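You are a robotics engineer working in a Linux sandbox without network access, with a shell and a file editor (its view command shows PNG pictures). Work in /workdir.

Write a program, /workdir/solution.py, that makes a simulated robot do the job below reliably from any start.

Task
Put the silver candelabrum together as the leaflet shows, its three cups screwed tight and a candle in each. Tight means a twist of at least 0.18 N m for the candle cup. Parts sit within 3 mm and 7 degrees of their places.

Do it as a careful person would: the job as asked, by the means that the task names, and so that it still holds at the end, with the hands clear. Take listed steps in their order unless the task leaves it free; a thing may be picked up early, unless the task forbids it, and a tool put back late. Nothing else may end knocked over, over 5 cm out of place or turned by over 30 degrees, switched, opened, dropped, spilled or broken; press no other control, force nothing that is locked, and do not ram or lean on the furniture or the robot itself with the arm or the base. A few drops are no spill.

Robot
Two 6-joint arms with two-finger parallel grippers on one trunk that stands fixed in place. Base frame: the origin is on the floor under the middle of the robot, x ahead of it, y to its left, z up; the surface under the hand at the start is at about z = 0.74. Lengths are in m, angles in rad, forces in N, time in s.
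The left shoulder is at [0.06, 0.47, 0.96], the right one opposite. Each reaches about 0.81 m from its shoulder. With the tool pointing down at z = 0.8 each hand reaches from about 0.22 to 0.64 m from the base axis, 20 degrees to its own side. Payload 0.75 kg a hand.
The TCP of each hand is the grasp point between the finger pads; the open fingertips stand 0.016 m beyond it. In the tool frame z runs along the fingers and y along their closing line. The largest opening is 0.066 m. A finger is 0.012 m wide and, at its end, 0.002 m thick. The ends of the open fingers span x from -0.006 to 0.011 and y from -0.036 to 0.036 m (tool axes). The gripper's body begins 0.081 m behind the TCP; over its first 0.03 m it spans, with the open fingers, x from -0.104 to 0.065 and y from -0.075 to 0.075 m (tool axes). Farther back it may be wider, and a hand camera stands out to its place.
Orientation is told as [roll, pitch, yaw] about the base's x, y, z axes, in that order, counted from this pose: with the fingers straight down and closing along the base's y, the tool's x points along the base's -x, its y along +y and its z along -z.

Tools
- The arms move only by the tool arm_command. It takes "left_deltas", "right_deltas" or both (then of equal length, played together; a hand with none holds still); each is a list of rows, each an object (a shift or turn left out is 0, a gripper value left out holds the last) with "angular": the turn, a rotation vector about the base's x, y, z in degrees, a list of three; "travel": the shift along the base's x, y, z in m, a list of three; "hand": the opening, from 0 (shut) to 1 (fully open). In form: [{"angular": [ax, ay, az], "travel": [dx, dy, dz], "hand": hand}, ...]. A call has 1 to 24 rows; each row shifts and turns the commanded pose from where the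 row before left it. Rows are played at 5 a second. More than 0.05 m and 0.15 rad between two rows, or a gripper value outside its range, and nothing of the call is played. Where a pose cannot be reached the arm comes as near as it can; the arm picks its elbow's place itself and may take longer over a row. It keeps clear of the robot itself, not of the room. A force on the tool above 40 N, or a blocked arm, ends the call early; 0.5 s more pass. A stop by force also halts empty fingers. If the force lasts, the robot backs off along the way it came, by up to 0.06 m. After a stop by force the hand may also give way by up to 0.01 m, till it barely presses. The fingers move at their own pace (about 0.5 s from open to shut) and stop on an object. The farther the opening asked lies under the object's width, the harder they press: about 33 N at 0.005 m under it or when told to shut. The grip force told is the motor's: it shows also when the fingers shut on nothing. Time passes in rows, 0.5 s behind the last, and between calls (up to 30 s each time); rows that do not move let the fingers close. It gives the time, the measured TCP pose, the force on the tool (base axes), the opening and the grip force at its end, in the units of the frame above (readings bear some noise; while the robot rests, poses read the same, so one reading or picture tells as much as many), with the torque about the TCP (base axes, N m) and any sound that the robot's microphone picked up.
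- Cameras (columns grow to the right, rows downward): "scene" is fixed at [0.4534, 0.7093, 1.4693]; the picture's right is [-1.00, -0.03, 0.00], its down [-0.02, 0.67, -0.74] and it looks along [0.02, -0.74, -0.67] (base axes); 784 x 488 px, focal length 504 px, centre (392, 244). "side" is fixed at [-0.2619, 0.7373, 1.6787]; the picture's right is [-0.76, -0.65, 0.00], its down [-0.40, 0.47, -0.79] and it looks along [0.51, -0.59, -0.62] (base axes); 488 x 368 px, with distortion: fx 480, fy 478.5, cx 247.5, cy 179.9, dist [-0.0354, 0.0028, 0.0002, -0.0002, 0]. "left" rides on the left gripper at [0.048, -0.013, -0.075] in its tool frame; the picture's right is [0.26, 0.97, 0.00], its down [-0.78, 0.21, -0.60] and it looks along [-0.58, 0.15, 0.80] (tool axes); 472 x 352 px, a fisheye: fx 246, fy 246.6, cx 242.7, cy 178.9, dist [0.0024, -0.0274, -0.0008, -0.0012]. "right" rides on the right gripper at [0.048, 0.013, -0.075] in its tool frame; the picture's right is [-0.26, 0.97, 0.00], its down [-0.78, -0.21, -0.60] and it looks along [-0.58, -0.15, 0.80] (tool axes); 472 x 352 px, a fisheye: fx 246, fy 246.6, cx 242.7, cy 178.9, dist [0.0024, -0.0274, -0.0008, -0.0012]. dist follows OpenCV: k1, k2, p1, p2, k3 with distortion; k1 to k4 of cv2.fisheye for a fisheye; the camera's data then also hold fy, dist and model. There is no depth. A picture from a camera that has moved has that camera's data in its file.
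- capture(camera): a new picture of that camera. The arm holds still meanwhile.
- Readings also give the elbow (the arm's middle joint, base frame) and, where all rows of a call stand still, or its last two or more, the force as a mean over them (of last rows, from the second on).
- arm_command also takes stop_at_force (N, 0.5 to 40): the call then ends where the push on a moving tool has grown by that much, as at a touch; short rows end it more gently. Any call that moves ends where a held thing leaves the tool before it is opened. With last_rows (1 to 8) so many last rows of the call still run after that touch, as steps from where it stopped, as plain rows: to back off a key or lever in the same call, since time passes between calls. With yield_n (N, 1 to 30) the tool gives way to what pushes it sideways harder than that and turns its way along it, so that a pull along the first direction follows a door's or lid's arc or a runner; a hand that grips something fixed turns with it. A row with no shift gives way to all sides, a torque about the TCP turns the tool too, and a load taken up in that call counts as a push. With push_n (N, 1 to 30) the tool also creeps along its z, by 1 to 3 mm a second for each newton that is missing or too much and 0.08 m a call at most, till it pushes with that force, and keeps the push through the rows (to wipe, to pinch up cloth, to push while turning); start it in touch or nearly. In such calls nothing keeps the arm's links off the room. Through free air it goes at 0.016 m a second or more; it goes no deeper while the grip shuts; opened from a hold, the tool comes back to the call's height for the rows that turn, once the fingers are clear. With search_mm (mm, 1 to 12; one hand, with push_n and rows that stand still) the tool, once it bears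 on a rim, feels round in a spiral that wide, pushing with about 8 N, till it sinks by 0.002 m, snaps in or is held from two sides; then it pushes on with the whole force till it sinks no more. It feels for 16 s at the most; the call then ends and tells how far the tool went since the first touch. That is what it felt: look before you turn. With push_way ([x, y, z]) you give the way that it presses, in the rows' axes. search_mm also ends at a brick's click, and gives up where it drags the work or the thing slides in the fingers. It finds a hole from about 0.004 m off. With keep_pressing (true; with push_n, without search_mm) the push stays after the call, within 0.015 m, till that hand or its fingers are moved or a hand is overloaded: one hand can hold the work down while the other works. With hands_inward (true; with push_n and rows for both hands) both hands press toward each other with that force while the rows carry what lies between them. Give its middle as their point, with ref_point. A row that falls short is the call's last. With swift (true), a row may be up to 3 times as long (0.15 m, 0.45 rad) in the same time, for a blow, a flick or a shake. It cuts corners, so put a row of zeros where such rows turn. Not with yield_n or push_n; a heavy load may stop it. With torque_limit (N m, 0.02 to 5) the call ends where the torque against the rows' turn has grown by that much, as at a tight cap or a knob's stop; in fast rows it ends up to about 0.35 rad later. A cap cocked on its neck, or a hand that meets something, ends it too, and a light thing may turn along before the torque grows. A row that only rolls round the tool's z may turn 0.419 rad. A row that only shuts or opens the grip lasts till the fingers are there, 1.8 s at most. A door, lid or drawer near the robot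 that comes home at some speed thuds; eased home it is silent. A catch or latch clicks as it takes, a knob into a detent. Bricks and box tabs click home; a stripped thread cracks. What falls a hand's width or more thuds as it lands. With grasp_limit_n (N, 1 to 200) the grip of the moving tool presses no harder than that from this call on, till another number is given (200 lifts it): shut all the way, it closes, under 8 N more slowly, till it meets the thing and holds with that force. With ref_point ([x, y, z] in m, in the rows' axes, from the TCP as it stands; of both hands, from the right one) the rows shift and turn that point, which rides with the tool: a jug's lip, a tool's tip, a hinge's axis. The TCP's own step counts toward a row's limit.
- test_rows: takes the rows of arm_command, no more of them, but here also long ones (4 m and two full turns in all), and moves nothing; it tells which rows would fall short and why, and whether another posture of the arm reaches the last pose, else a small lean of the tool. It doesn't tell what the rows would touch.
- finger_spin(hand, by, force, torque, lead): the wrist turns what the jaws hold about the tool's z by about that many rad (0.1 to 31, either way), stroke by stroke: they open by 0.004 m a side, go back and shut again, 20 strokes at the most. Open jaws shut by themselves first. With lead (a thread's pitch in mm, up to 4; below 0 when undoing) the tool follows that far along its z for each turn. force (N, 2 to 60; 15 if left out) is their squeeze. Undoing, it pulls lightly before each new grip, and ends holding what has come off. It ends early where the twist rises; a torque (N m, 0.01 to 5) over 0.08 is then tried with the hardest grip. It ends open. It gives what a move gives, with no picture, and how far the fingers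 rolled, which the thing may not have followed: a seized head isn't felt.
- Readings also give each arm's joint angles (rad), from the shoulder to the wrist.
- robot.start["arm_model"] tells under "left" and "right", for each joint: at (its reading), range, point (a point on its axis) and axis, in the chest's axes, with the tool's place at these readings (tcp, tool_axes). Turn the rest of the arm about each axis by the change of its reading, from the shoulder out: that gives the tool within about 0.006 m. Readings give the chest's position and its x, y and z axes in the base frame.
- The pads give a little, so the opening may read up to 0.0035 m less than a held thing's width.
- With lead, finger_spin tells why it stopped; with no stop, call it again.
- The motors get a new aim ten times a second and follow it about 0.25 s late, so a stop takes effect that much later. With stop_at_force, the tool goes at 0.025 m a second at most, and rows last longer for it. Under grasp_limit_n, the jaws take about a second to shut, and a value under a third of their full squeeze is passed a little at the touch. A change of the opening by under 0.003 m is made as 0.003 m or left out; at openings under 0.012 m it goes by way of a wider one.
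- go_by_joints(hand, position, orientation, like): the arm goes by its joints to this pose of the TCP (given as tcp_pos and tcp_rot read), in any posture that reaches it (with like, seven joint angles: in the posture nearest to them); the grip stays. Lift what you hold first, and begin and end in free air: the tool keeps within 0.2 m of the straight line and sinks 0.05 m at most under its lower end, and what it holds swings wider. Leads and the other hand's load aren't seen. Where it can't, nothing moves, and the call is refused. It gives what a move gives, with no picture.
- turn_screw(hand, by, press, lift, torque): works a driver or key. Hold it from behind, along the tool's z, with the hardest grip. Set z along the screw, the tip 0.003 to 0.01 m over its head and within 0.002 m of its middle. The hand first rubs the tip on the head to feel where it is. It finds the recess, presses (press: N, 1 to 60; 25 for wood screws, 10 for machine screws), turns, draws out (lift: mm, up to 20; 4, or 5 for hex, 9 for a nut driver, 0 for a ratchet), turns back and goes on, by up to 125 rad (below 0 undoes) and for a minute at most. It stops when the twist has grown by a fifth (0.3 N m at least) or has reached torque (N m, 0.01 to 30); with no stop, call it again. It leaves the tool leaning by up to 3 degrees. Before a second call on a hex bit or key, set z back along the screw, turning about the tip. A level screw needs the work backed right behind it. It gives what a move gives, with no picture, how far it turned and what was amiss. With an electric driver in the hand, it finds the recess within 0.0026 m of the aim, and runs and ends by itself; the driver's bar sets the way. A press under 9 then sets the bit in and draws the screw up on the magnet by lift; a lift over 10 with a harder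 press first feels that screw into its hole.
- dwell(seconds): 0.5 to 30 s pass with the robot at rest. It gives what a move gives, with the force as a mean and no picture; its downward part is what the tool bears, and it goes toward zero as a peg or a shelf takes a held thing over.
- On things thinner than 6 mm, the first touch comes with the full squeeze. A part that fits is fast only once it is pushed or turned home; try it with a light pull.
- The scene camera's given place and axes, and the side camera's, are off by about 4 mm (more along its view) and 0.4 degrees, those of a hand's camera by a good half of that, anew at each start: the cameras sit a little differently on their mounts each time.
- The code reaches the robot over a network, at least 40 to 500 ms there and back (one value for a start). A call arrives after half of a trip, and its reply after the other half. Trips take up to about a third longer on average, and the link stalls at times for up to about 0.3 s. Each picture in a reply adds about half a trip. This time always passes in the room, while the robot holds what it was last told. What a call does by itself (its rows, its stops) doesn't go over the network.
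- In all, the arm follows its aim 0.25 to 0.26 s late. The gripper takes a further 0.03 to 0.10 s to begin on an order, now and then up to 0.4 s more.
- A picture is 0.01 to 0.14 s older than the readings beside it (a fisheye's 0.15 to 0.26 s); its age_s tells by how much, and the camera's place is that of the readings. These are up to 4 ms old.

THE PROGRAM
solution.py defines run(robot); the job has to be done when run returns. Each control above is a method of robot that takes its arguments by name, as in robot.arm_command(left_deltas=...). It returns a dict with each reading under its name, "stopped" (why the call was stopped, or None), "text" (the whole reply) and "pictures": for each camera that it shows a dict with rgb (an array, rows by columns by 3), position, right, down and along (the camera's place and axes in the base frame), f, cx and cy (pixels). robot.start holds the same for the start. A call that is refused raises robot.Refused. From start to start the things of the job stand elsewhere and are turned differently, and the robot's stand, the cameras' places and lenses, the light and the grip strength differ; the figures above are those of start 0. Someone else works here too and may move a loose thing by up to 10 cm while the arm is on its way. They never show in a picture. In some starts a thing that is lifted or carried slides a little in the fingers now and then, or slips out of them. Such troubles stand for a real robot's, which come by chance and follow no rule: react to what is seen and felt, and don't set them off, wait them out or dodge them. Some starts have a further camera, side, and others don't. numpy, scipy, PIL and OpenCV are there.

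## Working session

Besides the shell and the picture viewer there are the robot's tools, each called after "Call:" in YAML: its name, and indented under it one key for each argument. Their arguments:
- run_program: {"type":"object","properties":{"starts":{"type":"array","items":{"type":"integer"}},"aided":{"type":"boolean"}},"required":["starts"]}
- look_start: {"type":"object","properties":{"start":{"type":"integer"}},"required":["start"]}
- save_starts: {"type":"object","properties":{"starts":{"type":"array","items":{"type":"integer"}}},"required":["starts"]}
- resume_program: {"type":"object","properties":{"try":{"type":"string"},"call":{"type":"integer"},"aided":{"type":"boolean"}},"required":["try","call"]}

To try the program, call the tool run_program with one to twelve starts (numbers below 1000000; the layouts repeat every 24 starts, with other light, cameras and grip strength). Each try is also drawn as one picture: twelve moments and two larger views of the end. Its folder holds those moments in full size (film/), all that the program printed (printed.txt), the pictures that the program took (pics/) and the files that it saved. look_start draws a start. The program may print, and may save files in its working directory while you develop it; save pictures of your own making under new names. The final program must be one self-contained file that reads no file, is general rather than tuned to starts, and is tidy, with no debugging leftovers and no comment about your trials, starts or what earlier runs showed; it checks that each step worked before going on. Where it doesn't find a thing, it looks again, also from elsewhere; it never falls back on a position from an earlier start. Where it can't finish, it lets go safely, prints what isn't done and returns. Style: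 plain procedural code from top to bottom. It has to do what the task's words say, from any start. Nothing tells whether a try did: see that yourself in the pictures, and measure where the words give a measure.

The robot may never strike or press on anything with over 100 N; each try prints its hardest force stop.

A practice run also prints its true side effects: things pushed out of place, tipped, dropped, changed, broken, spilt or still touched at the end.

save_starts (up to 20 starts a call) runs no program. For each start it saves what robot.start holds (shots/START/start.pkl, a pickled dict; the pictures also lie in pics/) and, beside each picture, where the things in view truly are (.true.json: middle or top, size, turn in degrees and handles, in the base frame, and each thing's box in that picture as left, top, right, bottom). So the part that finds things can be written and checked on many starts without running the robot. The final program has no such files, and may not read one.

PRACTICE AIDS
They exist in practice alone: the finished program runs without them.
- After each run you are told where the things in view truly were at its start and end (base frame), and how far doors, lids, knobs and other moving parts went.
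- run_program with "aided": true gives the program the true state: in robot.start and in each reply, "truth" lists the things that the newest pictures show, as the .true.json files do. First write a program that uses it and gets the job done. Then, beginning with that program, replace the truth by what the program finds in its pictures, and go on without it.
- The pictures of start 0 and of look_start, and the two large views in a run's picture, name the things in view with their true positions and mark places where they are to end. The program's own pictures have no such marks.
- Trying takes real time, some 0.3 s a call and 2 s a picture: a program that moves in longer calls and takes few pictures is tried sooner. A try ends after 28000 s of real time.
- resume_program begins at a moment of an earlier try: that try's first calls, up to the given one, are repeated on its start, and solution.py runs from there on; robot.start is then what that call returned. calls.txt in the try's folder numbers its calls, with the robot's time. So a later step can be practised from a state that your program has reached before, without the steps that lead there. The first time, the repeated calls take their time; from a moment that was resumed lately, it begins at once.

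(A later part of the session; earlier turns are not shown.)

```bash
cd /workdir; cat dev/src/d_see.py dev/src/e_shape.py dev/src/dev_log.py dev/lib.py dev/ex.sh
```

```text
# ---------------------------------------------------------------- pictures

FINGER_TIP = np.array([[x, y, z] for z, xs, ys in ((0.016, (-0.003, 0.008), (0.0005, 0.002)),
                                                   (-0.034, (-0.018, 0.021), (0.001, 0.018)),
                                                   (-0.060, (-0.024, 0.028), (0.0015, 0.018)))
                       for x in xs for y in ys])
KNUCKLE = np.array([[x, y, z] for z, xs, ys in ((-0.033, (-0.018, 0.019), (0.002, 0.026)),
                                                (-0.044, (-0.020, 0.027), (0.002, 0.028)),
                                                (-0.072, (-0.024, 0.028), (0.002, 0.032)))
                    for x in xs for y in ys])


def project(view, points):
    x, y, z = np.moveaxis((points - view["origin"]) @ view["axes"], -1, 0)
    fx, fy, cx, cy, k1, k2, k3, k4 = view["lens"]
    radius = np.hypot(x, y) + 1e-12
    angle = np.minimum(np.arctan2(radius, z), 1.5)
    square = angle * angle
    scale = angle * (1 + square * (k1 + square * (k2 + square * (k3 + square * k4)))) / radius
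    return np.stack([fx * scale * x + cx, fy * scale * y + cy], -1)


def sample(image, pixels):
    flat = pixels.reshape(-1, 2).astype(np.float32)
    padded = np.concatenate([flat, np.zeros((512 - len(flat) % 512, 2), np.float32)]).reshape(-1, 512, 2)
    values = cv2.remap(image, padded, None, cv2.INTER_LINEAR)
    return values.reshape(-1, *image.shape[2:])[:len(flat)].reshape(*pixels.shape[:-1], *image.shape[2:])


def clear_of_fingers(view, width):
    """The pixels that show neither the fingers nor the lens's dark corners."""
    mask = np.zeros(view["rgb"].shape[:2], np.uint8)
    cv2.circle(mask, (int(view["lens"][2]), int(view["lens"][3])), 246, 1, -1)
    mask[[0, 1, -2, -1]] = mask[:, [0, 1, -2, -1]] = 0
    p, axes = true_pose(view["arm"], view["q"])
    for side in (1, -1):
        for corners in (FINGER_TIP, KNUCKLE):
            corners = (corners + [0, width / 2, 0]) * [1, side, 1]
            between = (corners[:, None, None] + np.linspace(0, 1, 5)[:, None] * (corners - corners[:, None])[:, :, None])
            pixels = project(view, p + between.reshape(-1, 3) @ axes.T)
            cv2.fillConvexPoly(mask, cv2.convexHull(np.round(pixels).astype(np.int32)), 0)
    return cv2.erode(mask, np.ones((5, 5), np.uint8)).astype(np.float32)


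def make_view(arm, picture):
    view = {"arm": arm, "q": read_joints(arm), "rgb": picture["rgb"].astype(np.float32),
            "lens": (picture["f"], picture["fy"], picture["cx"], picture["cy"], *picture["dist"][:4])}
    view["origin"], view["axes"] = true_camera(arm, view["q"])
    view["clear"] = clear_of_fingers(view, opening(arm))
    return view


def take_view(arm):
    return logged(make_view(arm, state["robot"].capture(camera=arm)["pictures"][arm]))  # dev
    return make_view(arm, state["robot"].capture(camera=arm)["pictures"][arm])

# ---------------------------------------------------------------- the parts' shapes

# Half sections in mm as (radius, height): up the outside, then down the inside.
SECTION = {
    "foot": [(62.3, 0), (62.3, 3), (57, 7), (43, 14), (20.3, 23), (20.3, 26), (3, 26), (3, 163.5), (0, 163.5), (0, 0)],
    "collar": [(18.2, 0), (18.2, 3.5), (12, 7), (12, 9), (18.2, 12.5), (18.2, 16), (3.4, 16), (3.4, 0)],
    "stem": [(11, 0), (16, 5), (18.8, 12), (19.2, 19), (17.5, 27), (14, 37), (11, 44), (12, 45), (12, 48),
             (3.4, 48), (3.4, 0)],
    "knop": [(10.3, 0), (14.5, 4), (16.2, 9), (14.5, 14), (10.3, 18), (3.4, 18), (3.4, 0)],
    "riser": [(12.2, 0), (12.2, 2), (8.8, 5), (8.8, 21), (12.2, 24), (12.2, 26), (3.4, 26), (3.4, 0)],
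    "pan": [(22, 0), (26, 3), (26.5, 10), (24.3, 10), (23, 3), (3.4, 2), (3.4, 0)],
    "cup": [(11.5, 0), (11.5, 2), (8, 6), (14, 11), (16.8, 19), (17.3, 36), (13.7, 36), (13.2, 15), (3, 13), (3, 0)],
    "nozzle": [(12.3, 0), (12.3, 17.5), (19, 18.5), (20, 20.5), (19.6, 22), (11.6, 22), (10.8, 20.5), (10.8, 2),
               (0, 2), (0, 0)],
    "candle": [(9.3, 0), (10.1, 16), (10.1, 42), (10.1, 67), (4, 78), (0, 78), (0, 0)],
    "hub": [(12.5, -9), (12.5, 9), (3.4, 9), (3.4, -9)],
    "rod": [(3, 0), (3, 30), (0, 30), (0, 0)],
    "seat": [(4, 0), (12, 12), (12, 13), (3, 13), (3, 24.5), (0, 24.5), (0, 0)],
}
# The corners of each section that show as sharp rings.
RINGS = {"foot": (1, 5), "collar": (0, 5, 6, 7), "stem": (0, 8, 9, 10), "knop": (0, 4, 5, 6), "riser": (0, 5, 6, 7),
         "pan": (0, 2, 5), "cup": (0, 5, 6), "nozzle": (0, 4, 5), "candle": (0,), "hub": (0, 1), "rod": (1,), "seat": (2,)}
TUBE = np.array([(13, 2), (18, 2.9), (25, 3.5), (33, 2.3), (40, -0.8), (48, -6.2), (55.6, -12.8), (62.5, -18), (70, -21.6),
                 (78, -22.9), (86.3, -21.2), (93.3, -16.3), (98.2, -9), (100, -1)]) / 1000
TUBE_RADIUS = 0.004
SPAN = 0.1


def section(kind):
    return np.array(SECTION[kind], float) / 1000


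def height(kind):
    return section(kind)[:, 1].max()


def radius(kind):
    return section(kind)[:, 0].max()


@functools.cache
def solid(kind):
    """The section drawn at four pixels to the mm, a little thinned."""
    image = np.zeros((800, 280), np.uint8)
    cv2.fillPoly(image, [np.round(section(kind) * 4000 + [0, 60]).astype(np.int32)], 1)
    return cv2.erode(image, np.ones((5, 5), np.uint8)).astype(np.float32)


def unhidden(kind, points, eye):
    reach = np.linspace(0.0015, 2.2 * radius(kind) + 0.5 * height(kind), 40)
    rays = points[:, None] + reach[:, None] * unit(eye - points)[:, None]
    pixels = np.stack([np.hypot(rays[..., 0], rays[..., 1]), rays[..., 2] + 0.015], -1) * 4000
    return sample(solid(kind), pixels).max(1) < 0.5


def round_edges(kind, eye, flanks):
    """Points, tangents and outward directions of the edges that a turned part shows to an eye, in its own axes."""
    corners = section(kind)
    found = []
    for index in RINGS[kind]:
        r, z = corners[index]
        if not flanks and z < corners[RINGS[kind], 1].max() - 0.009 and kind != "foot":
            continue
        angles = np.linspace(0, 2 * np.pi, int(np.clip(r * 2400, 12, 64)), endpoint=False)
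        out = np.stack([np.cos(angles), np.sin(angles), 0 * angles], 1)
        outer = kind == "foot" or index <= np.argmax(corners[:, 1])
        found.append((r * out + z * UP, np.cross(UP, out), out if outer else -out))
    last = np.argmax(corners[:, 1]) if flanks else 0
    for (r0, z0), (r1, z1) in zip(corners[:last], corners[1:last + 1]):
        length = np.hypot(r1 - r0, z1 - z0)
        count = int(length / 0.0025) + 1
        along = (np.arange(count) + 0.5) / count
        r, z = r0 + along * (r1 - r0), z0 + along * (z1 - z0)
        cosine = (r + (r1 - r0) / (z1 - z0 + 1e-9) * (eye[2] - z)) / (np.hypot(eye[0], eye[1]) + 1e-9)
        seen = np.abs(cosine) < 0.95
        for side in (1, -1):
            angles = np.arctan2(eye[1], eye[0]) + side * np.arccos(cosine[seen])
            out = np.stack([np.cos(angles), np.sin(angles), 0 * angles], 1)
            found.append((r[seen, None] * out + z[seen, None] * UP, ((r1 - r0) * out + (z1 - z0) * UP) / length, out))
    points, tangents, outward = (np.concatenate(column) for column in zip(*found))
    seen = unhidden(kind, points, eye)
    return points[seen], tangents[seen], outward[seen]


def branch_edges(eye, flanks):
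    found = [round_edges("hub", eye, True)]
    for side in (1, -1):
        end = np.array([side * SPAN, 0, 0])
        points, tangents, outward = round_edges("seat", eye - end, flanks)
        found.append((points + end, tangents, outward))
        line = np.insert(TUBE, 1, 0, axis=1) * [side, 1, 1]
        middle, along = (line[2:] + line[1:-1]) / 2, unit(line[2:] - line[1:-1])
        across = unit(np.cross(along, eye - middle))
        found += [(middle + TUBE_RADIUS * out, along, out) for out in (across, -across)]
    return tuple(np.concatenate(column) for column in zip(*found))


def find_edges(view, points, tangents, outward, window):
    """Search across each predicted edge. Gives the pixels found, the normals and how marked each edge is."""
    pixels = project(view, points)
    along = unit(project(view, points + 1e-4 * tangents) - pixels)
    normals = np.stack([along[:, 1], -along[:, 0]], 1)
    normals *= np.where(((project(view, points + 1e-4 * outward) - pixels) * normals).sum(1) < 0, -1, 1)[:, None]
    steps = np.arange(-window - 1.75, window + 1.76, 0.25)
    lines = pixels[:, None] + steps[:, None] * normals[:, None]
    colours = (sample(view["rgb"], lines + 0.6 * along[:, None]) + sample(view["rgb"], lines - 0.6 * along[:, None])) / 2
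    fall = colours[:, :-6] - colours[:, 6:]
    strength = np.linalg.norm(fall, axis=2) / (np.linalg.norm(colours, axis=2).mean(1, keepdims=True) + 40)
    strength *= np.where(fall[..., 0] > 0.5 * fall[..., 1], 1.0, 0.4)
    steps = steps[3:-3]
    peaks = (strength >= np.roll(strength, 1, 1)) & (strength >= np.roll(strength, -1, 1)) & (np.abs(steps) <= window)
    merit = peaks * np.sqrt(strength) * np.exp(-0.5 * (steps / window) ** 2)
    best = merit.argmax(1)
    top = strength[np.arange(len(best)), best] * (merit.max(1) > 0)
    weights = np.maximum(strength - 0.7 * top[:, None], 0) * (np.abs(steps - steps[best, None]) < 1.1)
    offsets = (weights * steps).sum(1) / (weights.sum(1) + 1e-9)
    return pixels + offsets[:, None] * normals, normals, top ** 2 / (top ** 2 + 0.08 ** 2)


def visible_edges(view, kind, p, axes, flanks):
    eye = (view["origin"] - p) @ axes
    points, tangents, outward = branch_edges(eye, flanks) if kind == "branch" else round_edges(kind, eye, flanks)
    clear = sample(view["clear"], project(view, p + points @ axes.T)) > 0.99
    return points[clear], tangents[clear], outward[clear]


def fit(views, kind, pose, freedom, slack=0.004, flanks=False):
    """Move a part's outline onto the edges in the views.

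    freedom: rows of (shift, turn about the part's origin) in the base's axes, each one standard deviation long.
    slack: how far off the pose may be. Returns the pose, the share of the outline confirmed and its count of points.
    """
    x = np.zeros(len(freedom) + 1)

    def posed(values):
        step = values[:-1] @ freedom
        return pose[0] + step[:3], turn(step[3:]) @ pose[1]

    share, count = 0.0, 0
    for narrowing in (1.0, 0.6, 0.3, 0.0, 0.0):
        poses = [posed(x)] + [posed(x + 0.01 * step) for step in np.eye(len(x))[:-1]]
        p, axes = poses[0]
        rows = []
        for view in views:
            points, tangents, outward = visible_edges(view, kind, p, axes, flanks)
            if len(points) < 6:
                continue
            window = float(np.clip(narrowing * slack * view["lens"][0] / np.linalg.norm(view["origin"] - p), 1.5, 16))
            found, normals, marked = find_edges(view, p + points @ axes.T, tangents @ axes.T, outward @ axes.T, window)
            misses = np.array([((project(view, a + points @ b.T) - found) * normals).sum(1) for a, b in poses])
            slopes = np.c_[(misses[1:] - misses[0]).T / 0.01, np.full(len(points), 0.25)]
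            rows.append((misses[0] + 0.25 * x[-1], slopes, marked, np.full(len(points), window)))
        if not rows:
            return pose, 0.0, 0
        misses, slopes, marked, windows = (np.concatenate(column) for column in zip(*rows))
        step = np.zeros(len(x))
        for spread in (0.8, 0.5, 0.3, 0.3):
            weights = marked / (1 + ((misses + slopes @ step) / (spread * windows)) ** 2) ** 2
            step = -np.linalg.solve(slopes.T * weights @ slopes + np.eye(len(x)), slopes.T * weights @ misses + x)
        x += step
        share, count = float(np.mean(marked * np.exp(-((misses + slopes @ step) / 0.8) ** 2))), len(misses)
    return posed(x), share, count


def loose(shift, spin=(0, 0, 0), axes=np.eye(3), about=np.zeros(3)):
    """Freedom to shift along and turn about some axes, the turns through a point measured from the part's origin."""
    rows = [np.r_[size * axis, 0, 0, 0] for size, axis in zip(shift, axes.T) if size]
    rows += [size * np.r_[np.cross(about, axis), axis] for size, axis in zip(spin, axes.T) if size]
    return np.array(rows)

import pickle, time, sys, traceback, copy
np.set_printoptions(precision=4, suppress=True, linewidth=200)
LOG = {"views": [], "fits": [], "ckpt": {}, "calls": 0}
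OUT = open("out.txt", "w")
def note(*a): print("%6.1f %4d" % (state["reply"].get("t", 0), LOG["calls"]), *a, file=OUT, flush=True)
def mm(v): return np.round(np.asarray(v) * 1000, 1)
def logged(view):
    view["id"] = len(LOG["views"])
    LOG["views"].append(dict({k: view[k] for k in ("arm", "q", "lens")}, width=opening(view["arm"]), call=LOG["calls"], png=cv2.imencode(".png", view["rgb"].astype(np.uint8))[1]))
    return view
def keep(views, kind, start, pose, share, count):
    LOG["fits"].append(dict(views=[(v["id"], v["origin"], v["axes"], np.packbits(v["clear"] > 0.5)) for v in views], kind=kind, start=start, pose=pose, share=share, count=count,
                            who=[f.name for f in traceback.extract_stack()[-3:-1]], call=LOG["calls"]))
def checkpoint():
    LOG["ckpt"][LOG["calls"]] = copy.deepcopy({k: v for k, v in state.items() if k not in ("robot", "reply", "room", "floor", "tops")})
    note("CKPT", "cpu %.0f" % time.process_time())
def dump():
    LOG["state"] = {k: v for k, v in state.items() if k not in ("robot", "reply")}
    pickle.dump(LOG, open("log.pkl", "wb"))
class Counted:
    def __init__(self, robot): self.robot, self.start, self.Refused = robot, robot.start, robot.Refused
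    def __getattr__(self, name):
        def call(**kw):
            LOG["calls"] += 1
            return getattr(self.robot, name)(**kw)
        return call
def restore(robot, folder, call):
    old = pickle.load(open("/workdir/runs/%s/log.pkl" % folder, "rb"))
    state.update(old["state"]); state.update(old["ckpt"][call]); state.update(robot=robot, reply=robot.start); LOG["calls"] = call
real_run = main = run
def run(robot):
    try: main(Counted(robot))
    except BaseException: note(traceback.format_exc()); print("CRASH")
    note("END", state.get("done") and len(state["done"]), state.get("tight"), "cpu %.0f" % time.process_time()); dump()
import sys,pickle,json,glob
sys.path.insert(0,'/workdir/dev')
for f in ('a_head','b_kin','c_move','d_see','e_shape','f_survey','g_find','h_room','i_plan','j_act','k_main'): exec(open(f'/workdir/dev/src/{f}.py').read())
import vis
from sheet import sheet
np.set_printoptions(precision=4, suppress=True, linewidth=200)
CAL=pickle.load(open('/workdir/dev/cal.pkl','rb'))
def truecam(l,s):
    c=vis.camera(l['pic']); h=l['cam']
    if h in ARMS:
        state['reply']=l['r']; q=read_joints(h); c['o'],c['R']=true_camera(h,q,CAL[s,h]); c['q']=q
    return c
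def ortho(c,o,u,v,nu,nv,res):
    a,b=np.meshgrid((np.arange(nu)-nu/2+.5)*res,(nv/2-.5-np.arange(nv))*res)
    P=o+a[...,None]*u+b[...,None]*v
    return np.clip(vis.sample(c['img'],vis.project(c,P)),0,255).astype(np.uint8)
def grid(im,res,step=0.01):
    im=im.copy(); nv,nu=im.shape[:2]; k=step/res
    for i in range(-40,41):
        for j in range(-40,41):
            x,y=int(round(nu/2+i*k)),int(round(nv/2+j*k))
            if 0<=x<nu and 0<=y<nv: cv2.circle(im,(x,y),2 if i%5==0 and j%5==0 else 1,(255,0,255) if i and j else (0,255,255),-1)
    return im
def note(*a): print(*a)
def mm(v): return np.round(np.asarray(v) * 1000, 1)
def view_of(l):
    state['reply']=l['r']; return make_view(l['cam'],l['pic'])
def use_cal(s): state['error']={h:CAL[s,h].copy() for h in ARMS}
def overlay(view,kind,pose,flanks=True,size=220,half=None):
    pts,_,_=visible_edges(view,kind,*pose,flanks)
    if not len(pts): return np.zeros((size,size,3),np.uint8)
    uv=project(view,pose[0]+pts@pose[1].T); c=(uv.max(0)+uv.min(0))/2; h=half or max((uv.max(0)-uv.min(0)).max()*0.65,12); k=size/(2*h)
    M=np.array([[k,0,size/2-k*c[0]],[0,k,size/2-k*c[1]]]); im=cv2.warpAffine(np.clip(255*(view['rgb']/255)**.8,0,255).astype(np.uint8),M,(size,size),flags=cv2.INTER_CUBIC)
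    for u in uv@M[:,:2].T+M[:,2]: cv2.circle(im,(int(u[0]*4),int(u[1]*4)),4,(255,0,255),-1,cv2.LINE_AA,2)
    return im
def load_survey(run,cal=None):
    L=pickle.load(open(f'/workdir/runs/{run}/log.pkl','rb')); state['mat']={}
    state['error']=cal or {h:np.zeros(17) for h in ARMS}
    V=[view_of(l) for l in L if l['cam'] in ARMS][:32]
    for h in ARMS: learn_mat(h,[v for v in V if v['arm']==h])
    T={}
    for l in L[:33]:
        for t in l['truth'] or []: T.setdefault((t['name'],tuple(t['centre'])),t)
    return V,list(T.values())
def kind_of(t): return [k for k in list(SECTION)+['branch'] if k in t['name'].split()[-1]][0] if t['name'].split()[-1] in list(SECTION)+['branch'] else None
CAL2=pickle.load(open('/workdir/dev/cal2.pkl','rb'))
def cal_survey(s): return load_survey(f'012_start{s}',{h:CAL2[s,h].copy() for h in ARMS})
def top(a): return np.ascontiguousarray(a[::-1,::-1])
cd /workdir; cat dev/src/[a-z]_*.py dev/src/dev_log.py "$@" > solution.py; python3 -m py_compile solution.py
```

```bash
cd /workdir; head -c 14000 runs/020_start13/out.txt
```

```text
 123.4   76 calibrate 1575 [0.6 1.  1.6] 0.5
 123.4   76 calibrate 2125 [0.5 0.9 1.5] 0.53
 123.4   76 calibrate 3033 [0.6 1.  1.7] 0.56
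 123.4   76 calibrate 3055 [0.6 0.9 1.5] 0.57
 123.4   76 found [('nozzle', [394.3, -436.5], 1.0, 0.82), ('cup', [334.1, -218.3], 1.0, 0.85), ('nozzle', [647.9, -395.7], 1.0, 0.79), ('cup', [523.1, -295.7], 1.0, 0.75), ('knop', [508.8, 348.6], 1.0, 0.74), ('cup', [505.8, -37.7], 1.0, 0.73), ('nozzle', [618.1, 34.4], 1.0, 0.7), ('pan', [366.9, -331.2], 1.0, 0.65), ('foot', [365.5, -95.3], 1.0, 0.65), ('riser', [427.3, 391.1], 1.0, 0.72), ('candle', [716.9, -412.9], 1.0, 0.84), ('collar', [302.3, 211.7], 1.0, 0.68), ('candle', [514.0, -126.7], 1.0, 0.74), ('candle', [637.4, -119.2], 1.0, 0.81), ('pan', [492.8, -488.7], 1.0, 0.59), ('stem', [623.2, 132.9], 1.0, 0.58), ('pan', [456.9, -219.5], 1.0, 0.48), ('branch', [419.0, 57.3], 0.01, 0.4)]
 123.4   76 site [365.5 -95.3 740. ] 315.0 right
 123.4   76 CKPT cpu 49
 123.4   76 take cup [505.8 -37.7 739.6] left ('full', 35) 1.9
 160.4   79    there [1.  0.4 0.1] 0.85
 168.9   87    down [ 0.1  0.2 -2.4]
 170.6   88    gripped 0.0317 27.8
 172.2   89 set down cup [430. -10. 740.]
 174.8   91    hold [-0.1  0.1 -0.2] -1.1 0.7
 179.0   94    down [-1.1 -0.2 -1.3]
 183.2   97 CKPT cpu 55
 183.2   97 take collar [302.3 211.7 739.7] left ('full', 35) 0.7
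 192.8   99    there [-0.   0.5 -0.2] 0.49
 199.1  105    down [0.3 0.7 0.1]
 200.2  106    gripped 0.036 27.2
 209.5  111    hold [0.  0.2 0. ] 0.9 0.58
 209.5  111    sight [-0.6  0.6] rod [ 0.   0.9 -0.5] 0.33
 219.0  119    down [ 1.4 -0.4 -0.2]
 221.4  120    feel 0.0 [-0.7  0.4 -7.4]
 223.2  121    slid 112.7 109.5 [ 0.4 -0.3]
 224.9  122    slid 93.2 92.7 [ 0.1 -0.9]
 226.7  123    slid 73.7 73.2 [ 0.7 -0.2]
 228.5  124    slid 55.6 53.7 [ 0.5 -0.3]
 230.3  125    slid 36.5 35.6 [0.5 0. ]
 231.7  126    slid 26.7 23.9 [0.6 0.1]
 234.4  129    seated [ 1.3 -2.  -2.2] 0.77
 237.3  130 CKPT cpu 55
 237.3  130 take stem [623.2 132.9 740. ] left ('full', 35) 1.2
 241.4  132    there [-0.3  0.3 -0.1] 0.55
 245.8  135    down [-0.1 -0.6  0.4]
 246.9  136    gripped 0.0382 27.0
 257.2  141    hold [-0.3  0.1 -0.4] -0.4 0.52
 257.2  141    sight [-0.6  0.6] rod [ 0.4  0.1 -0.2] 0.36
 267.8  150    down [-0.5 -0.8  0.2]
 270.1  151    feel 0.0 [ 0.   0.  -8.2]
 271.9  152    slid 93.4 93.0 [-0.1 -0.3]
 273.7  153    slid 75.8 73.4 [ 0.9 -0.7]
 275.5  154    slid 56.7 55.8 [ 0.3 -0.7]
 277.3  155    slid 37.1 36.7 [ 0.4 -0.6]
 279.1  156    slid 17.4 17.1 [-0.2 -0.2]
 280.7  157    slid 3.7 3.0 [-0.3 -0.5]
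 283.9  160    seated [ 0.2  0.7 -0.1] 0.72
 286.4  161 CKPT cpu 56
 286.4  161 take knop [508.8 348.6 739.9] left ('full', 35) 0.6
 292.0  163    there [ 0.6  0.6 -0. ] 0.81
 297.6  168    down [ 0.6  0.5 -0.1]
 299.2  169    gripped 0.032 27.3
 309.8  174    hold [-0.2  0.4  0.7] 0.0 0.8
 309.8  174    sight [-0.6  0.6] rod [ 0.3 -0.5 -0.1] 0.34
 315.8  177    down [ 0.1 -0.3  1. ]
 318.2  178    feel 0.0 [-0.1  0.  -8.1]
 320.0  179    slid 45.9 45.3 [-0.4 -0.2]
 321.8  180    slid 27.0 25.9 [0.1 0.1]
 323.6  181    slid 6.9 7.0 [-0.2 -0. ]
 324.6  182    slid 1.1 -0.0 [-0.3 -0.4]
 327.7  185    seated [-0.1 -0.5  0.5] 0.63
 329.6  186 CKPT cpu 56
 329.6  186 take branch [419.   57.3 754.3] left ('faces', -90, 20, 90) 1.2
 336.7  189    there [-0.4  0.  -2.5] 0.3
 340.9  192    down [0.3 0.6 0.1]
 342.3  193    gripped 0.018 26.8
 374.1  202    hold [ 0.6  0.3 -0.5] -0.5 0.28
 374.1  202    sight [-0.2  1. ] rod [-0.2  0.6 -0.1] 0.4
 396.4  211    down [1.7 0.2 0.4]
 398.8  212    feel 0.0 [ 0.6  0.4 -6.8]
 400.5  213    slid 28.5 28.6 [-0.5 -0. ]
 402.1  214    slid 13.3 14.5 [-0.3  0.3]
 422.0  222    heading [-30.  -43.6] 0.16
 422.0  222    NOT SEEN
 422.0  222 CKPT cpu 58
 422.0  222 take riser [427.3 391.1 739.5] left ('full', 35) 0.2
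 432.8  225    there [-0.   0.2 -0.2] 0.58
 437.7  229    down [0.3 0.3 0.2]
 438.9  230    gripped 0.0184 26.6
 452.8  236    hold [-0.1  0.2 -0.5] -0.6 0.73
 452.8  236    sight [-0.6  0.6] rod [ 0.3 -0.8  0.1] 0.32
 461.6  243    down [-0.4  0.3 -3. ]
 463.6  244    feel 0.0 [-0.4  0.6 -7.4]
 465.4  245    slid 9.7 10.2 [-0.6  0.6]
 466.4  246    slid 1.5 0.0 [0.3 0.3]
 469.6  249    seated [-0.5  3.1 -1.1] 0.19
 470.9  250    NOT SEEN
 470.9  250 CKPT cpu 61
 470.9  250 take pan [ 492.8 -488.7  740.1] right ('full', 0) 0.5
 484.2  254    there [ 0.2  0.9 -0.2] 0.61
 490.2  259    down [ 0.3  0.4 -0.1]
 491.4  260    gripped 0.0504 27.1
 501.4  265    hold [0.1 0.4 0.1] -0.7 0.49
 501.4  265    sight [-0.6  0.6] riser [-1.6 -0.3  0.1] 0.34
 507.2  268    down [-0.2 -0.1  0.5]
 509.6  269    feel 0.0 [ 0.4  0.2 -7.7]
 510.4  270    slid 0.6 0.0 [0.3 0.3]
 513.5  273    seated [ 0.5 -0.7 -0.4] 0.19
 513.5  273    NOT SEEN
 513.5  273 CKPT cpu 62
 513.5  273 take pan [ 456.9 -219.5  739.8] right ('full', 35) 1.0
 519.6  275    there [-1.  -0.6  0.2] 0.58
 523.7  278    down [0.5 0.1 0.3]
 524.9  279    gripped 0.0518 27.0
 533.2  284    hold [-1.5  0.3 -0.3] 0.6 0.53
 533.2  284    sight [-0.6  0.6] seat [-0.6  1.9  6.6] 0.15
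 533.2  284 MISHAP Traceback (most recent call last):
  File "solution.py", line 1844, in run
    assemble()
    ~~~~~~~~^^
  File "solution.py", line 1806, in assemble
    mount(*pairs[0])
    ~~~~~^^^^^^^^^^^
  File "solution.py", line 1607, in mount
    mouth = sight(pick, index, goal)
  File "solution.py", line 1519, in sight
    raise RuntimeError("the place for the " + kind + " isn't where it was")
RuntimeError: the place for the pan isn't where it was

 536.7  287 set down pan [ 455.9 -220.1  740.1]
 541.0  289    hold [-0.1  0.2  0.4] 0.1 0.62
 545.3  292    down [ 0.1 -0.5 -0.1]
 672.0  366 found [('nozzle', [394.0, -436.3], 1.0, 0.83), ('cup', [333.1, -219.2], 1.0, 0.82), ('cup', [523.0, -295.6], 1.0, 0.78), ('nozzle', [647.5, -395.8], 1.0, 0.77), ('cup', [428.7, -11.0], 1.0, 0.7), ('nozzle', [618.1, 34.5], 1.0, 0.71), ('candle', [716.8, -412.8], 1.0, 0.86), ('candle', [637.4, -119.2], 1.0, 0.81), ('pan', [366.3, -331.3], 1.0, 0.6), ('candle', [513.9, -126.5], 1.0, 0.69), ('pan', [456.8, -220.2], 1.0, 0.52), ('foot', [365.6, -95.2], 1.0, 0.51)]
 672.0  366 CKPT cpu 82
 672.0  366 take pan [ 456.8 -220.2  740.4] right ('full', 35) 1.2
 695.6  368    there [-1.1 -1.3  0.1] 0.58
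 701.0  372    down [ 0.  -0.7  0. ]
 702.7  373    gripped 0.0515 26.9
 711.7  378    hold [-1.2  0.3  0.1] 0.3 0.57
 711.7  378    sight [-0.6  0.6] seat [1.2 3.5 7.8] 0.17
 719.5  384    down [-0.2  0.3 -0.2]
 723.0  385    feel 0.0 [ -0.9   1.2 -19.7]
 724.0  386    slid -2.7 0.0 [-0.7 -0. ]
 727.1  389    seated [-0.4 -3.   0.6] 0.11
 727.1  389    NOT SEEN
 727.1  389 CKPT cpu 83
 727.1  389 take pan [ 366.3 -331.3  740.2] right ('full', 20) 0.8
 737.1  392    there [0.4 0.5 0.1] 0.55
 742.5  397    down [0.4 0.4 0.5]
 744.2  398    gripped 0.0504 26.6
 754.8  403    hold [-0.2  0.5 -0. ] -0.8 0.51
 754.8  403    sight [-0.6  0.6] seat [-0.2 -1.8  5.2] 0.14
 754.8  403 MISHAP Traceback (most recent call last):
  File "solution.py", line 1844, in run
    assemble()
    ~~~~~~~~^^
  File "solution.py", line 1806, in assemble
    mount(*pairs[0])
    ~~~~~^^^^^^^^^^^
  File "solution.py", line 1607, in mount
    mouth = sight(pick, index, goal)
  File "solution.py", line 1519, in sight
    raise RuntimeError("the place for the " + kind + " isn't where it was")
RuntimeError: the place for the pan isn't where it was

 758.1  406 set down pan [ 366.7 -330.8  740.3]
 765.5  409    hold [0.1 0.2 0.1] 0.1 0.57
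 769.5  412    down [-0.3  1.  -0.7]
 896.0  486 found [('nozzle', [394.3, -436.4], 1.0, 0.81), ('cup', [523.0, -295.3], 1.0, 0.79), ('cup', [332.9, -219.1], 1.0, 0.78), ('nozzle', [647.7, -395.8], 1.0, 0.76), ('nozzle', [618.3, 34.8], 1.0, 0.74), ('cup', [428.9, -11.1], 1.0, 0.7), ('candle', [637.1, -118.8], 1.0, 0.84), ('pan', [367.8, -330.4], 1.0, 0.61), ('candle', [717.1, -413.0], 1.0, 0.8), ('candle', [513.7, -126.3], 1.0, 0.7), ('foot', [365.6, -95.1], 1.0, 0.49)]
 896.0  486 CKPT cpu 99
 896.0  486 take pan [ 367.8 -330.4  740.2] right ('full', 20) 0.8
 915.2  488    there [0.2 0.3 0.2] 0.57
 919.9  492    down [ 0.6  0.  -0.1]
 921.1  493    gripped 0.0504 27.1
 923.4  494 right 5 {} stopped in row 5 (right hand): the held thing left the tool; the commanded pose is now the measured one []
 923.4  494 MISHAP Traceback (most recent call last):
  File "solution.py", line 1844, in run
    assemble()
    ~~~~~~~~^^
  File "solution.py", line 1806, in assemble
    mount(*pairs[0])
    ~~~~~^^^^^^^^^^^
  File "solution.py", line 1605, in mount
    pick = take(part, plan)
  File "solution.py", line 1406, in take
    rise_to(arm, p[2] + pick["rise"], learn=kind != "foot")
    ~~~~~~~^^^^^^^^^^^^^^^^^^^^^^^^^^^^^^^^^^^^^^^^^^^^^^^^
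  File "solution.py", line 1307, in rise_to
    if z > p[2] + 0.002 and not glide(arm, spot(p, z), axes, 0.012, **options):
                                ~~~~~^^^^^^^^^^^^^^^^^^^^^^^^^^^^^^^^^^^^^^^^^
  File "solution.py", line 241, in glide
    follow(arm, path, **options)
    ~~~~~~^^^^^^^^^^^^^^^^^^^^^^
  File "solution.py", line 203, in follow
    command(arm, rows)
    ~~~~~~~^^^^^^^^^^^
  File "solution.py", line 178, in command
    raise RuntimeError(reply["stopped"] or "a pose was out of reach")
RuntimeError: stopped in row 5 (right hand): the held thing left the tool; the commanded pose is now the measured one

1048.0  568 found [('cup', [523.1, -295.7], 1.0, 0.79), ('nozzle', [393.9, -436.5], 1.0, 0.77), ('cup', [333.2, -219.3], 1.0, 0.79), ('nozzle', [647.7, -395.8], 1.0, 0.79), ('cup', [428.8, -10.8], 1.0, 0.72), ('nozzle', [618.1, 34.5], 1.0, 0.71), ('pan', [368.4, -330.8], 1.0, 0.65), ('candle', [716.8, -413.0], 1.0, 0.85), ('candle', [637.1, -119.0], 1.0, 0.78), ('candle', [513.9, -126.7], 1.0, 0.68), ('foot', [365.9, -95.1], 1.0, 0.49)]
1048.0  568 CKPT cpu 116
1048.0  568 take pan [ 368.4 -330.8  740.3] right ('full', 20) 0.8
1068.5  570    there [0.4 0.3 0.1] 0.56
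1073.5  574    down [-0.3 -0.2  1.9]
1075.3  575    gripped 0.0504 26.9
1086.1  580    hold [-0.1  0.5  0.1] -0.4 0.53
1086.1  580    sight [-0.6  0.6] seat [ 0.8 -2.   0.9] 0.15
1086.1  580 MISHAP Traceback (most recent call last):
  File "solution.py", line 1844, in run
    assemble()
    ~~~~~~~~^^
  File "solution.py", line 1806, in assemble
    mount(*pairs[0])
    ~~~~~^^^^^^^^^^^
  File "solution.py", line 1607, in mount
    mouth = sight(pick, index, goal)
  File "solution.py", line 1519, in sight
    raise RuntimeError("the place for the " + kind + " isn't where it was")
RuntimeError: the place for the pan isn't where it was

1089.4  583 set down pan [ 368.8 -330.5  740.4]
1097.3  586    hold [0.1 0.2 0.1] 0.2 0.58
1101.3  589    down [1.2 0.4 1. ]
1228.3  663 found [('cup', [523.2, -295.4], 1.0, 0.78), ('nozzle', [394.2, -436.6], 1.0, 0.76), ('nozzle', [647.7, -395.6], 1.0, 0.78), ('cup', [332.9, -219.2], 1.0, 0.79), ('cup', [428.9, -11.0], 1.0, 0.74), ('nozzle', [618.2, 34.5], 1.0, 0.74), ('candle', [716.6, -412.7], 1.0, 0.85), ('candle', [637.2, -119.2], 1.0, 0.81), ('pan', [369.2, -330.6], 1.0, 0.59), ('candle', [513.8, -126.5], 1.0, 0.7), ('foot', [365.7, -95.2], 1.0, 0.47)]
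1228.3  663 CKPT cpu 134
1228.3  663 take pan [ 369.2 -330.6  740.5] right ('full', 20) 0.8
1249.0  665    there [ 0.3  0.8 -0. ] 0.58
1254.6  670    down [0.2 0.1 0.4]
1256.3  671    gripped 0.0508 27.4
1267.1  676    hold [-0.   0.5  0.3] -0.7 0.52
1267.1  676    sight [-0.6  0.6] seat [6.6 4.8 5. ] 0.16
1274.5  681    down [ 0.  -0.2  0.8]
1277.9  682    feel 0.0 [ -0.8   0.5 -19.2]
1278.9  683    slid -3.4 0.0 [-0.2 -1. ]
1282.1  686    seated [-0.   3.4 -5.2] 0.12
1282.1  686    NOT SEEN
1282.1  686 CKPT cpu 137
1282.1  686 take cup [ 523.2 -295.4  740. ] right ('full', 0) 0.2
1289.7  688    there [-0.4  0.5 -0.3] 0.68
1293.8  691    down [-0.2 -0.3 -0.4]
1295.0  692    gripped 0.0317 26.4
1307.6  698    hold [-0.7  0.4  0.1] 0.3 0.47
1307.6  698    sight [-0.6  0.6] pan [-0.3 -0.2  0. ] 0.21
1307.6  698 MISHAP Traceback (most recent call last):
  File "solution.py", line 1844, in run
    assemble()
    ~~~~~~~~^^
  File "solution.py", line 1806, in assemble
    mount(*pairs[0])
    ~~~~~^^^^^^^^^^^
  File "solution.py", line 1607, in mount
    mouth = sight(pick, index, goal)
  File "solution.py", line 1519, in sight
    raise RuntimeError("the place for the " + kind + " isn't where it was")
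RuntimeError: the place for the cup isn't where it was

1310.8  701 set down cup [ 522.8 -295.   739.7]
1319.7  704    hold [-0.6  0.1  2.5] 0.3 0.47
1323.8  707    down [ 0.4 -0.2  0.3]
1449.9  781 found [('nozzle', [394.1, -436.8], 1.0, 0.81), ('cup', [428.9, -10.9], 1.0, 0.75), ('cup', [521.3, -296.0], 1.0, 0.74), ('nozzle', [647.4, -395.5], 1.0, 0.77), ('nozzle', [618.2, 34.4], 1.0, 0.73), ('cup', [333.3, -219.3], 1.0, 0.75), ('candle', [716.7, -412.5], 1.0, 0.86), ('candle', [636.5, -119.1], 1.0, 0.83), ('candle', [513.9, -126.8], 1.0, 0.73), ('foot', [365.3, -95.3], 1.0, 0.46)]
1449.9  781 CKPT cpu 156
1449.9  781 take cup [ 333.3 -219.3  740.1] right ('full', 0) 3.3
1471.3  783    there [-0.4  0.4 -0.1] 0.79
1475.6  786    down [-0.6 -0.1  0. ]
1476.8  787    gripped 0.0317 27.1
1489.9  793    hold [-0.2  0.2  0.7] 1.1 0.41
1489.9  793    sight [-0.6  0.6] pan [-0.4 -0.1 -0. ] 0.23
1497.2  798    down [ 0.3 -0.1 -1.8]
1500.4  801    rim [ 1.5  0.4 -0.3]
1506.3  807    feel 0.0 [-0.1 -0.1 -3.3]
1515.1  809    started [ 0.3  0.1 -1.6] 0.03 0.0317
1525.8  814    stroke True 2.8 0.03 0.0324 [-0.4 -0.2 -0.7] [-2.5  1.5  0.8]
1536.3  819    stroke True 2.8 0.03 0.0324 [-1.7  0.5 -1.1] [-0.8 -0.6 -2.7]
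1549.2  824    stroke True 2.8 0.06 0.0317 [-0.1  0.1 -0.2] [-1.2  0.6  1. ]
1560.2  830    stroke True 2.79 0.04 0.0317 [-0.9 -0.   0.6] [-1.3  0.6  0.7]
1572.2  835    stroke True 2.8 0.02 0.0324 [0.1 0.  1.4] [-0.3  0.6 -0.1]
1586.8  843 right 14 {'torque_limit': 0.09} stopped in row 14 (right hand): the torque grew by the amount asked; the commanded pose is now the measured one []
```

```bash
cd /workdir; tail -c +14001 runs/020_start13/out.txt | grep -v "^  \|^$" | cut -c1-220 | head -60; tail -c +14001 runs/020_start13/out.txt | grep "snug\|stroke" | head -60; ls runs/020_start13 runs/020_start13/film; cat runs/020_start13/printed.txt | head -30
```

```text
1586.8  843    stroke False 2.35 -0.15 0.0317 [-0.  -0.2 -0.8] [-0.9  1.2 -0.3]
1587.6  845      snug 2.38 0.165 0.0317 [362.5 -94.  924.7]
1589.5  847      snug 2.45 0.205 0.0317 [362.5 -93.9 924.7]
1591.3  850      snug 2.525 0.213 0.0317 [362.4 -94.2 924.7]
1594.3  854      snug 2.591 0.25 0.0317 [362.5 -93.9 925. ]
1603.0  859    seated [-2.5 -0.2 -0. ] 0.69
1604.1  860 CKPT cpu 158
1604.1  860 take cup [428.9 -10.9 739.6] right ('full', 0) 2.5
1613.1  863    there [-1.   0.1 -0.1] 0.72
1617.0  866    down [-0.6  0.1  0.5]
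1618.2  867    gripped 0.0317 27.0
1627.9  872    hold [-0.3  0.3  0.3] 0.3 0.41
1627.9  872    sight [-0.6  0.6] pan [-0.2  0.6 -0.7] 0.08
1627.9  872 MISHAP Traceback (most recent call last):
RuntimeError: the place for the cup isn't where it was
1631.1  875 set down cup [427.9 -10.8 739.4]
1638.4  878    hold [-0.1  0.2 -0.2] -0.2 0.47
1642.1  881    down [-0.1 -0.2  0.7]
1770.1  955 found [('nozzle', [394.3, -436.6], 1.0, 0.79), ('cup', [521.6, -295.8], 1.0, 0.74), ('cup', [429.1, -10.2], 1.0, 0.74), ('nozzle', [647.5, -395.8], 1.0, 0.77), ('candle', [716.7, -412.7], 1.0, 0.86), ('nozzle
1770.1  955 CKPT cpu 176
1770.1  955 take cup [429.1 -10.2 739.6] left ('full', 45) 0.9
1793.2  958    there [0.4 0.2 0.1] 0.77
1801.0  965    down [-0.4 -0.2 -0.8]
1802.2  966    gripped 0.0324 27.4
1803.8  967 set down cup [520. 420. 740.]
1812.4  970    hold [ 2.8 -0.  -0.7] 7.2 0.51
1816.7  973    down [ 0.3 -0.4 -0.9]
1820.8  976 CKPT cpu 181
1820.8  976 take cup [ 521.6 -295.8  740.1] right ('full', 0) 0.2
1834.5  979    there [-0.2  0.7 -0.3] 0.66
1838.7  982    down [ 0.4 -0.2  0.7]
1839.9  983    gripped 0.0317 27.0
1850.5  988    hold [-0.7  0.3  3.5] 1.2 0.36
1850.5  988    sight [-0.6  0.6] pan [-1.2  0.2 -0.2] 0.07
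1850.5  988 MISHAP Traceback (most recent call last):
RuntimeError: the place for the cup isn't where it was
1853.7  991 set down cup [ 521.4 -295.1  739.8]
1861.9  994    hold [ 0.2  0.2 -0.2] -0.2 0.49
1866.0  997    down [ 0.1  0.4 -0.2]
1991.5 1071 found [('nozzle', [393.8, -436.3], 1.0, 0.79), ('nozzle', [647.7, -395.6], 1.0, 0.81), ('cup', [521.4, -295.3], 1.0, 0.75), ('nozzle', [618.0, 34.4], 1.0, 0.74), ('candle', [513.7, -126.9], 1.0, 0.77), ('cup'
1991.5 1071 CKPT cpu 196
1991.5 1071 take cup [ 521.4 -295.3  740.3] right ('full', 0) 0.2
2010.2 1073    there [-0.2  0.8 -0.3] 0.65
2016.8 1079    down [0.5 0.2 3.4]
2018.0 1080    gripped 0.0317 27.0
2029.4 1086    hold [-0.1  0.4  0.4] 0.0 0.41
2029.4 1086    sight [-0.6  0.6] pan [-1.2  0.1 -0.8] 0.09
2038.2 1093    down [ 0.5 -0.1 -0.6]
2040.8 1095    rim [ 1.   1.  -4.8]
2046.9 1100    feel 0.0 [ 0.9  0.4 -5.2]
2055.3 1102    started [-2.4 -0.  -6.2] -0.02 0.0317
2062.4 1106 MISHAP Traceback (most recent call last):
RuntimeError: the cup isn't on its thread
2076.6 1113 END 9 {0} cpu 197
1586.8  843    stroke False 2.35 -0.15 0.0317 [-0.  -0.2 -0.8] [-0.9  1.2 -0.3]
1587.6  845      snug 2.38 0.165 0.0317 [362.5 -94.  924.7]
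1589.5  847      snug 2.45 0.205 0.0317 [362.5 -93.9 924.7]
1591.3  850      snug 2.525 0.213 0.0317 [362.4 -94.2 924.7]
1594.3  854      snug 2.591 0.25 0.0317 [362.5 -93.9 925. ]
runs/020_start13:
calls.txt
film
film.png
log.pkl
out.txt
pics
printed.txt
solution.py

runs/020_start13/film:
00_0s.png
01_54s.png
02_102s.png
03_206s.png
04_324s.png
05_498s.png
06_696s.png
07_915s.png
08_1129s.png
09_1391s.png
10_1717s.png
11_2077s.png
Starting over: the place for the pan isn't where it was
Starting over: the place for the pan isn't where it was
Starting over: stopped in row 5 (right hand): the held thing left the tool; the commanded pose is now the measured one
Starting over: the place for the pan isn't where it was
Starting over: the place for the cup isn't where it was
Starting over: the place for the cup isn't where it was
Starting over: the place for the cup isn't where it was
Starting over: the cup isn't on its thread
Not mounted: ['cup', 'cup', 'nozzle', 'nozzle', 'nozzle', 'candle', 'candle', 'candle'] - cups not tight: 2
```

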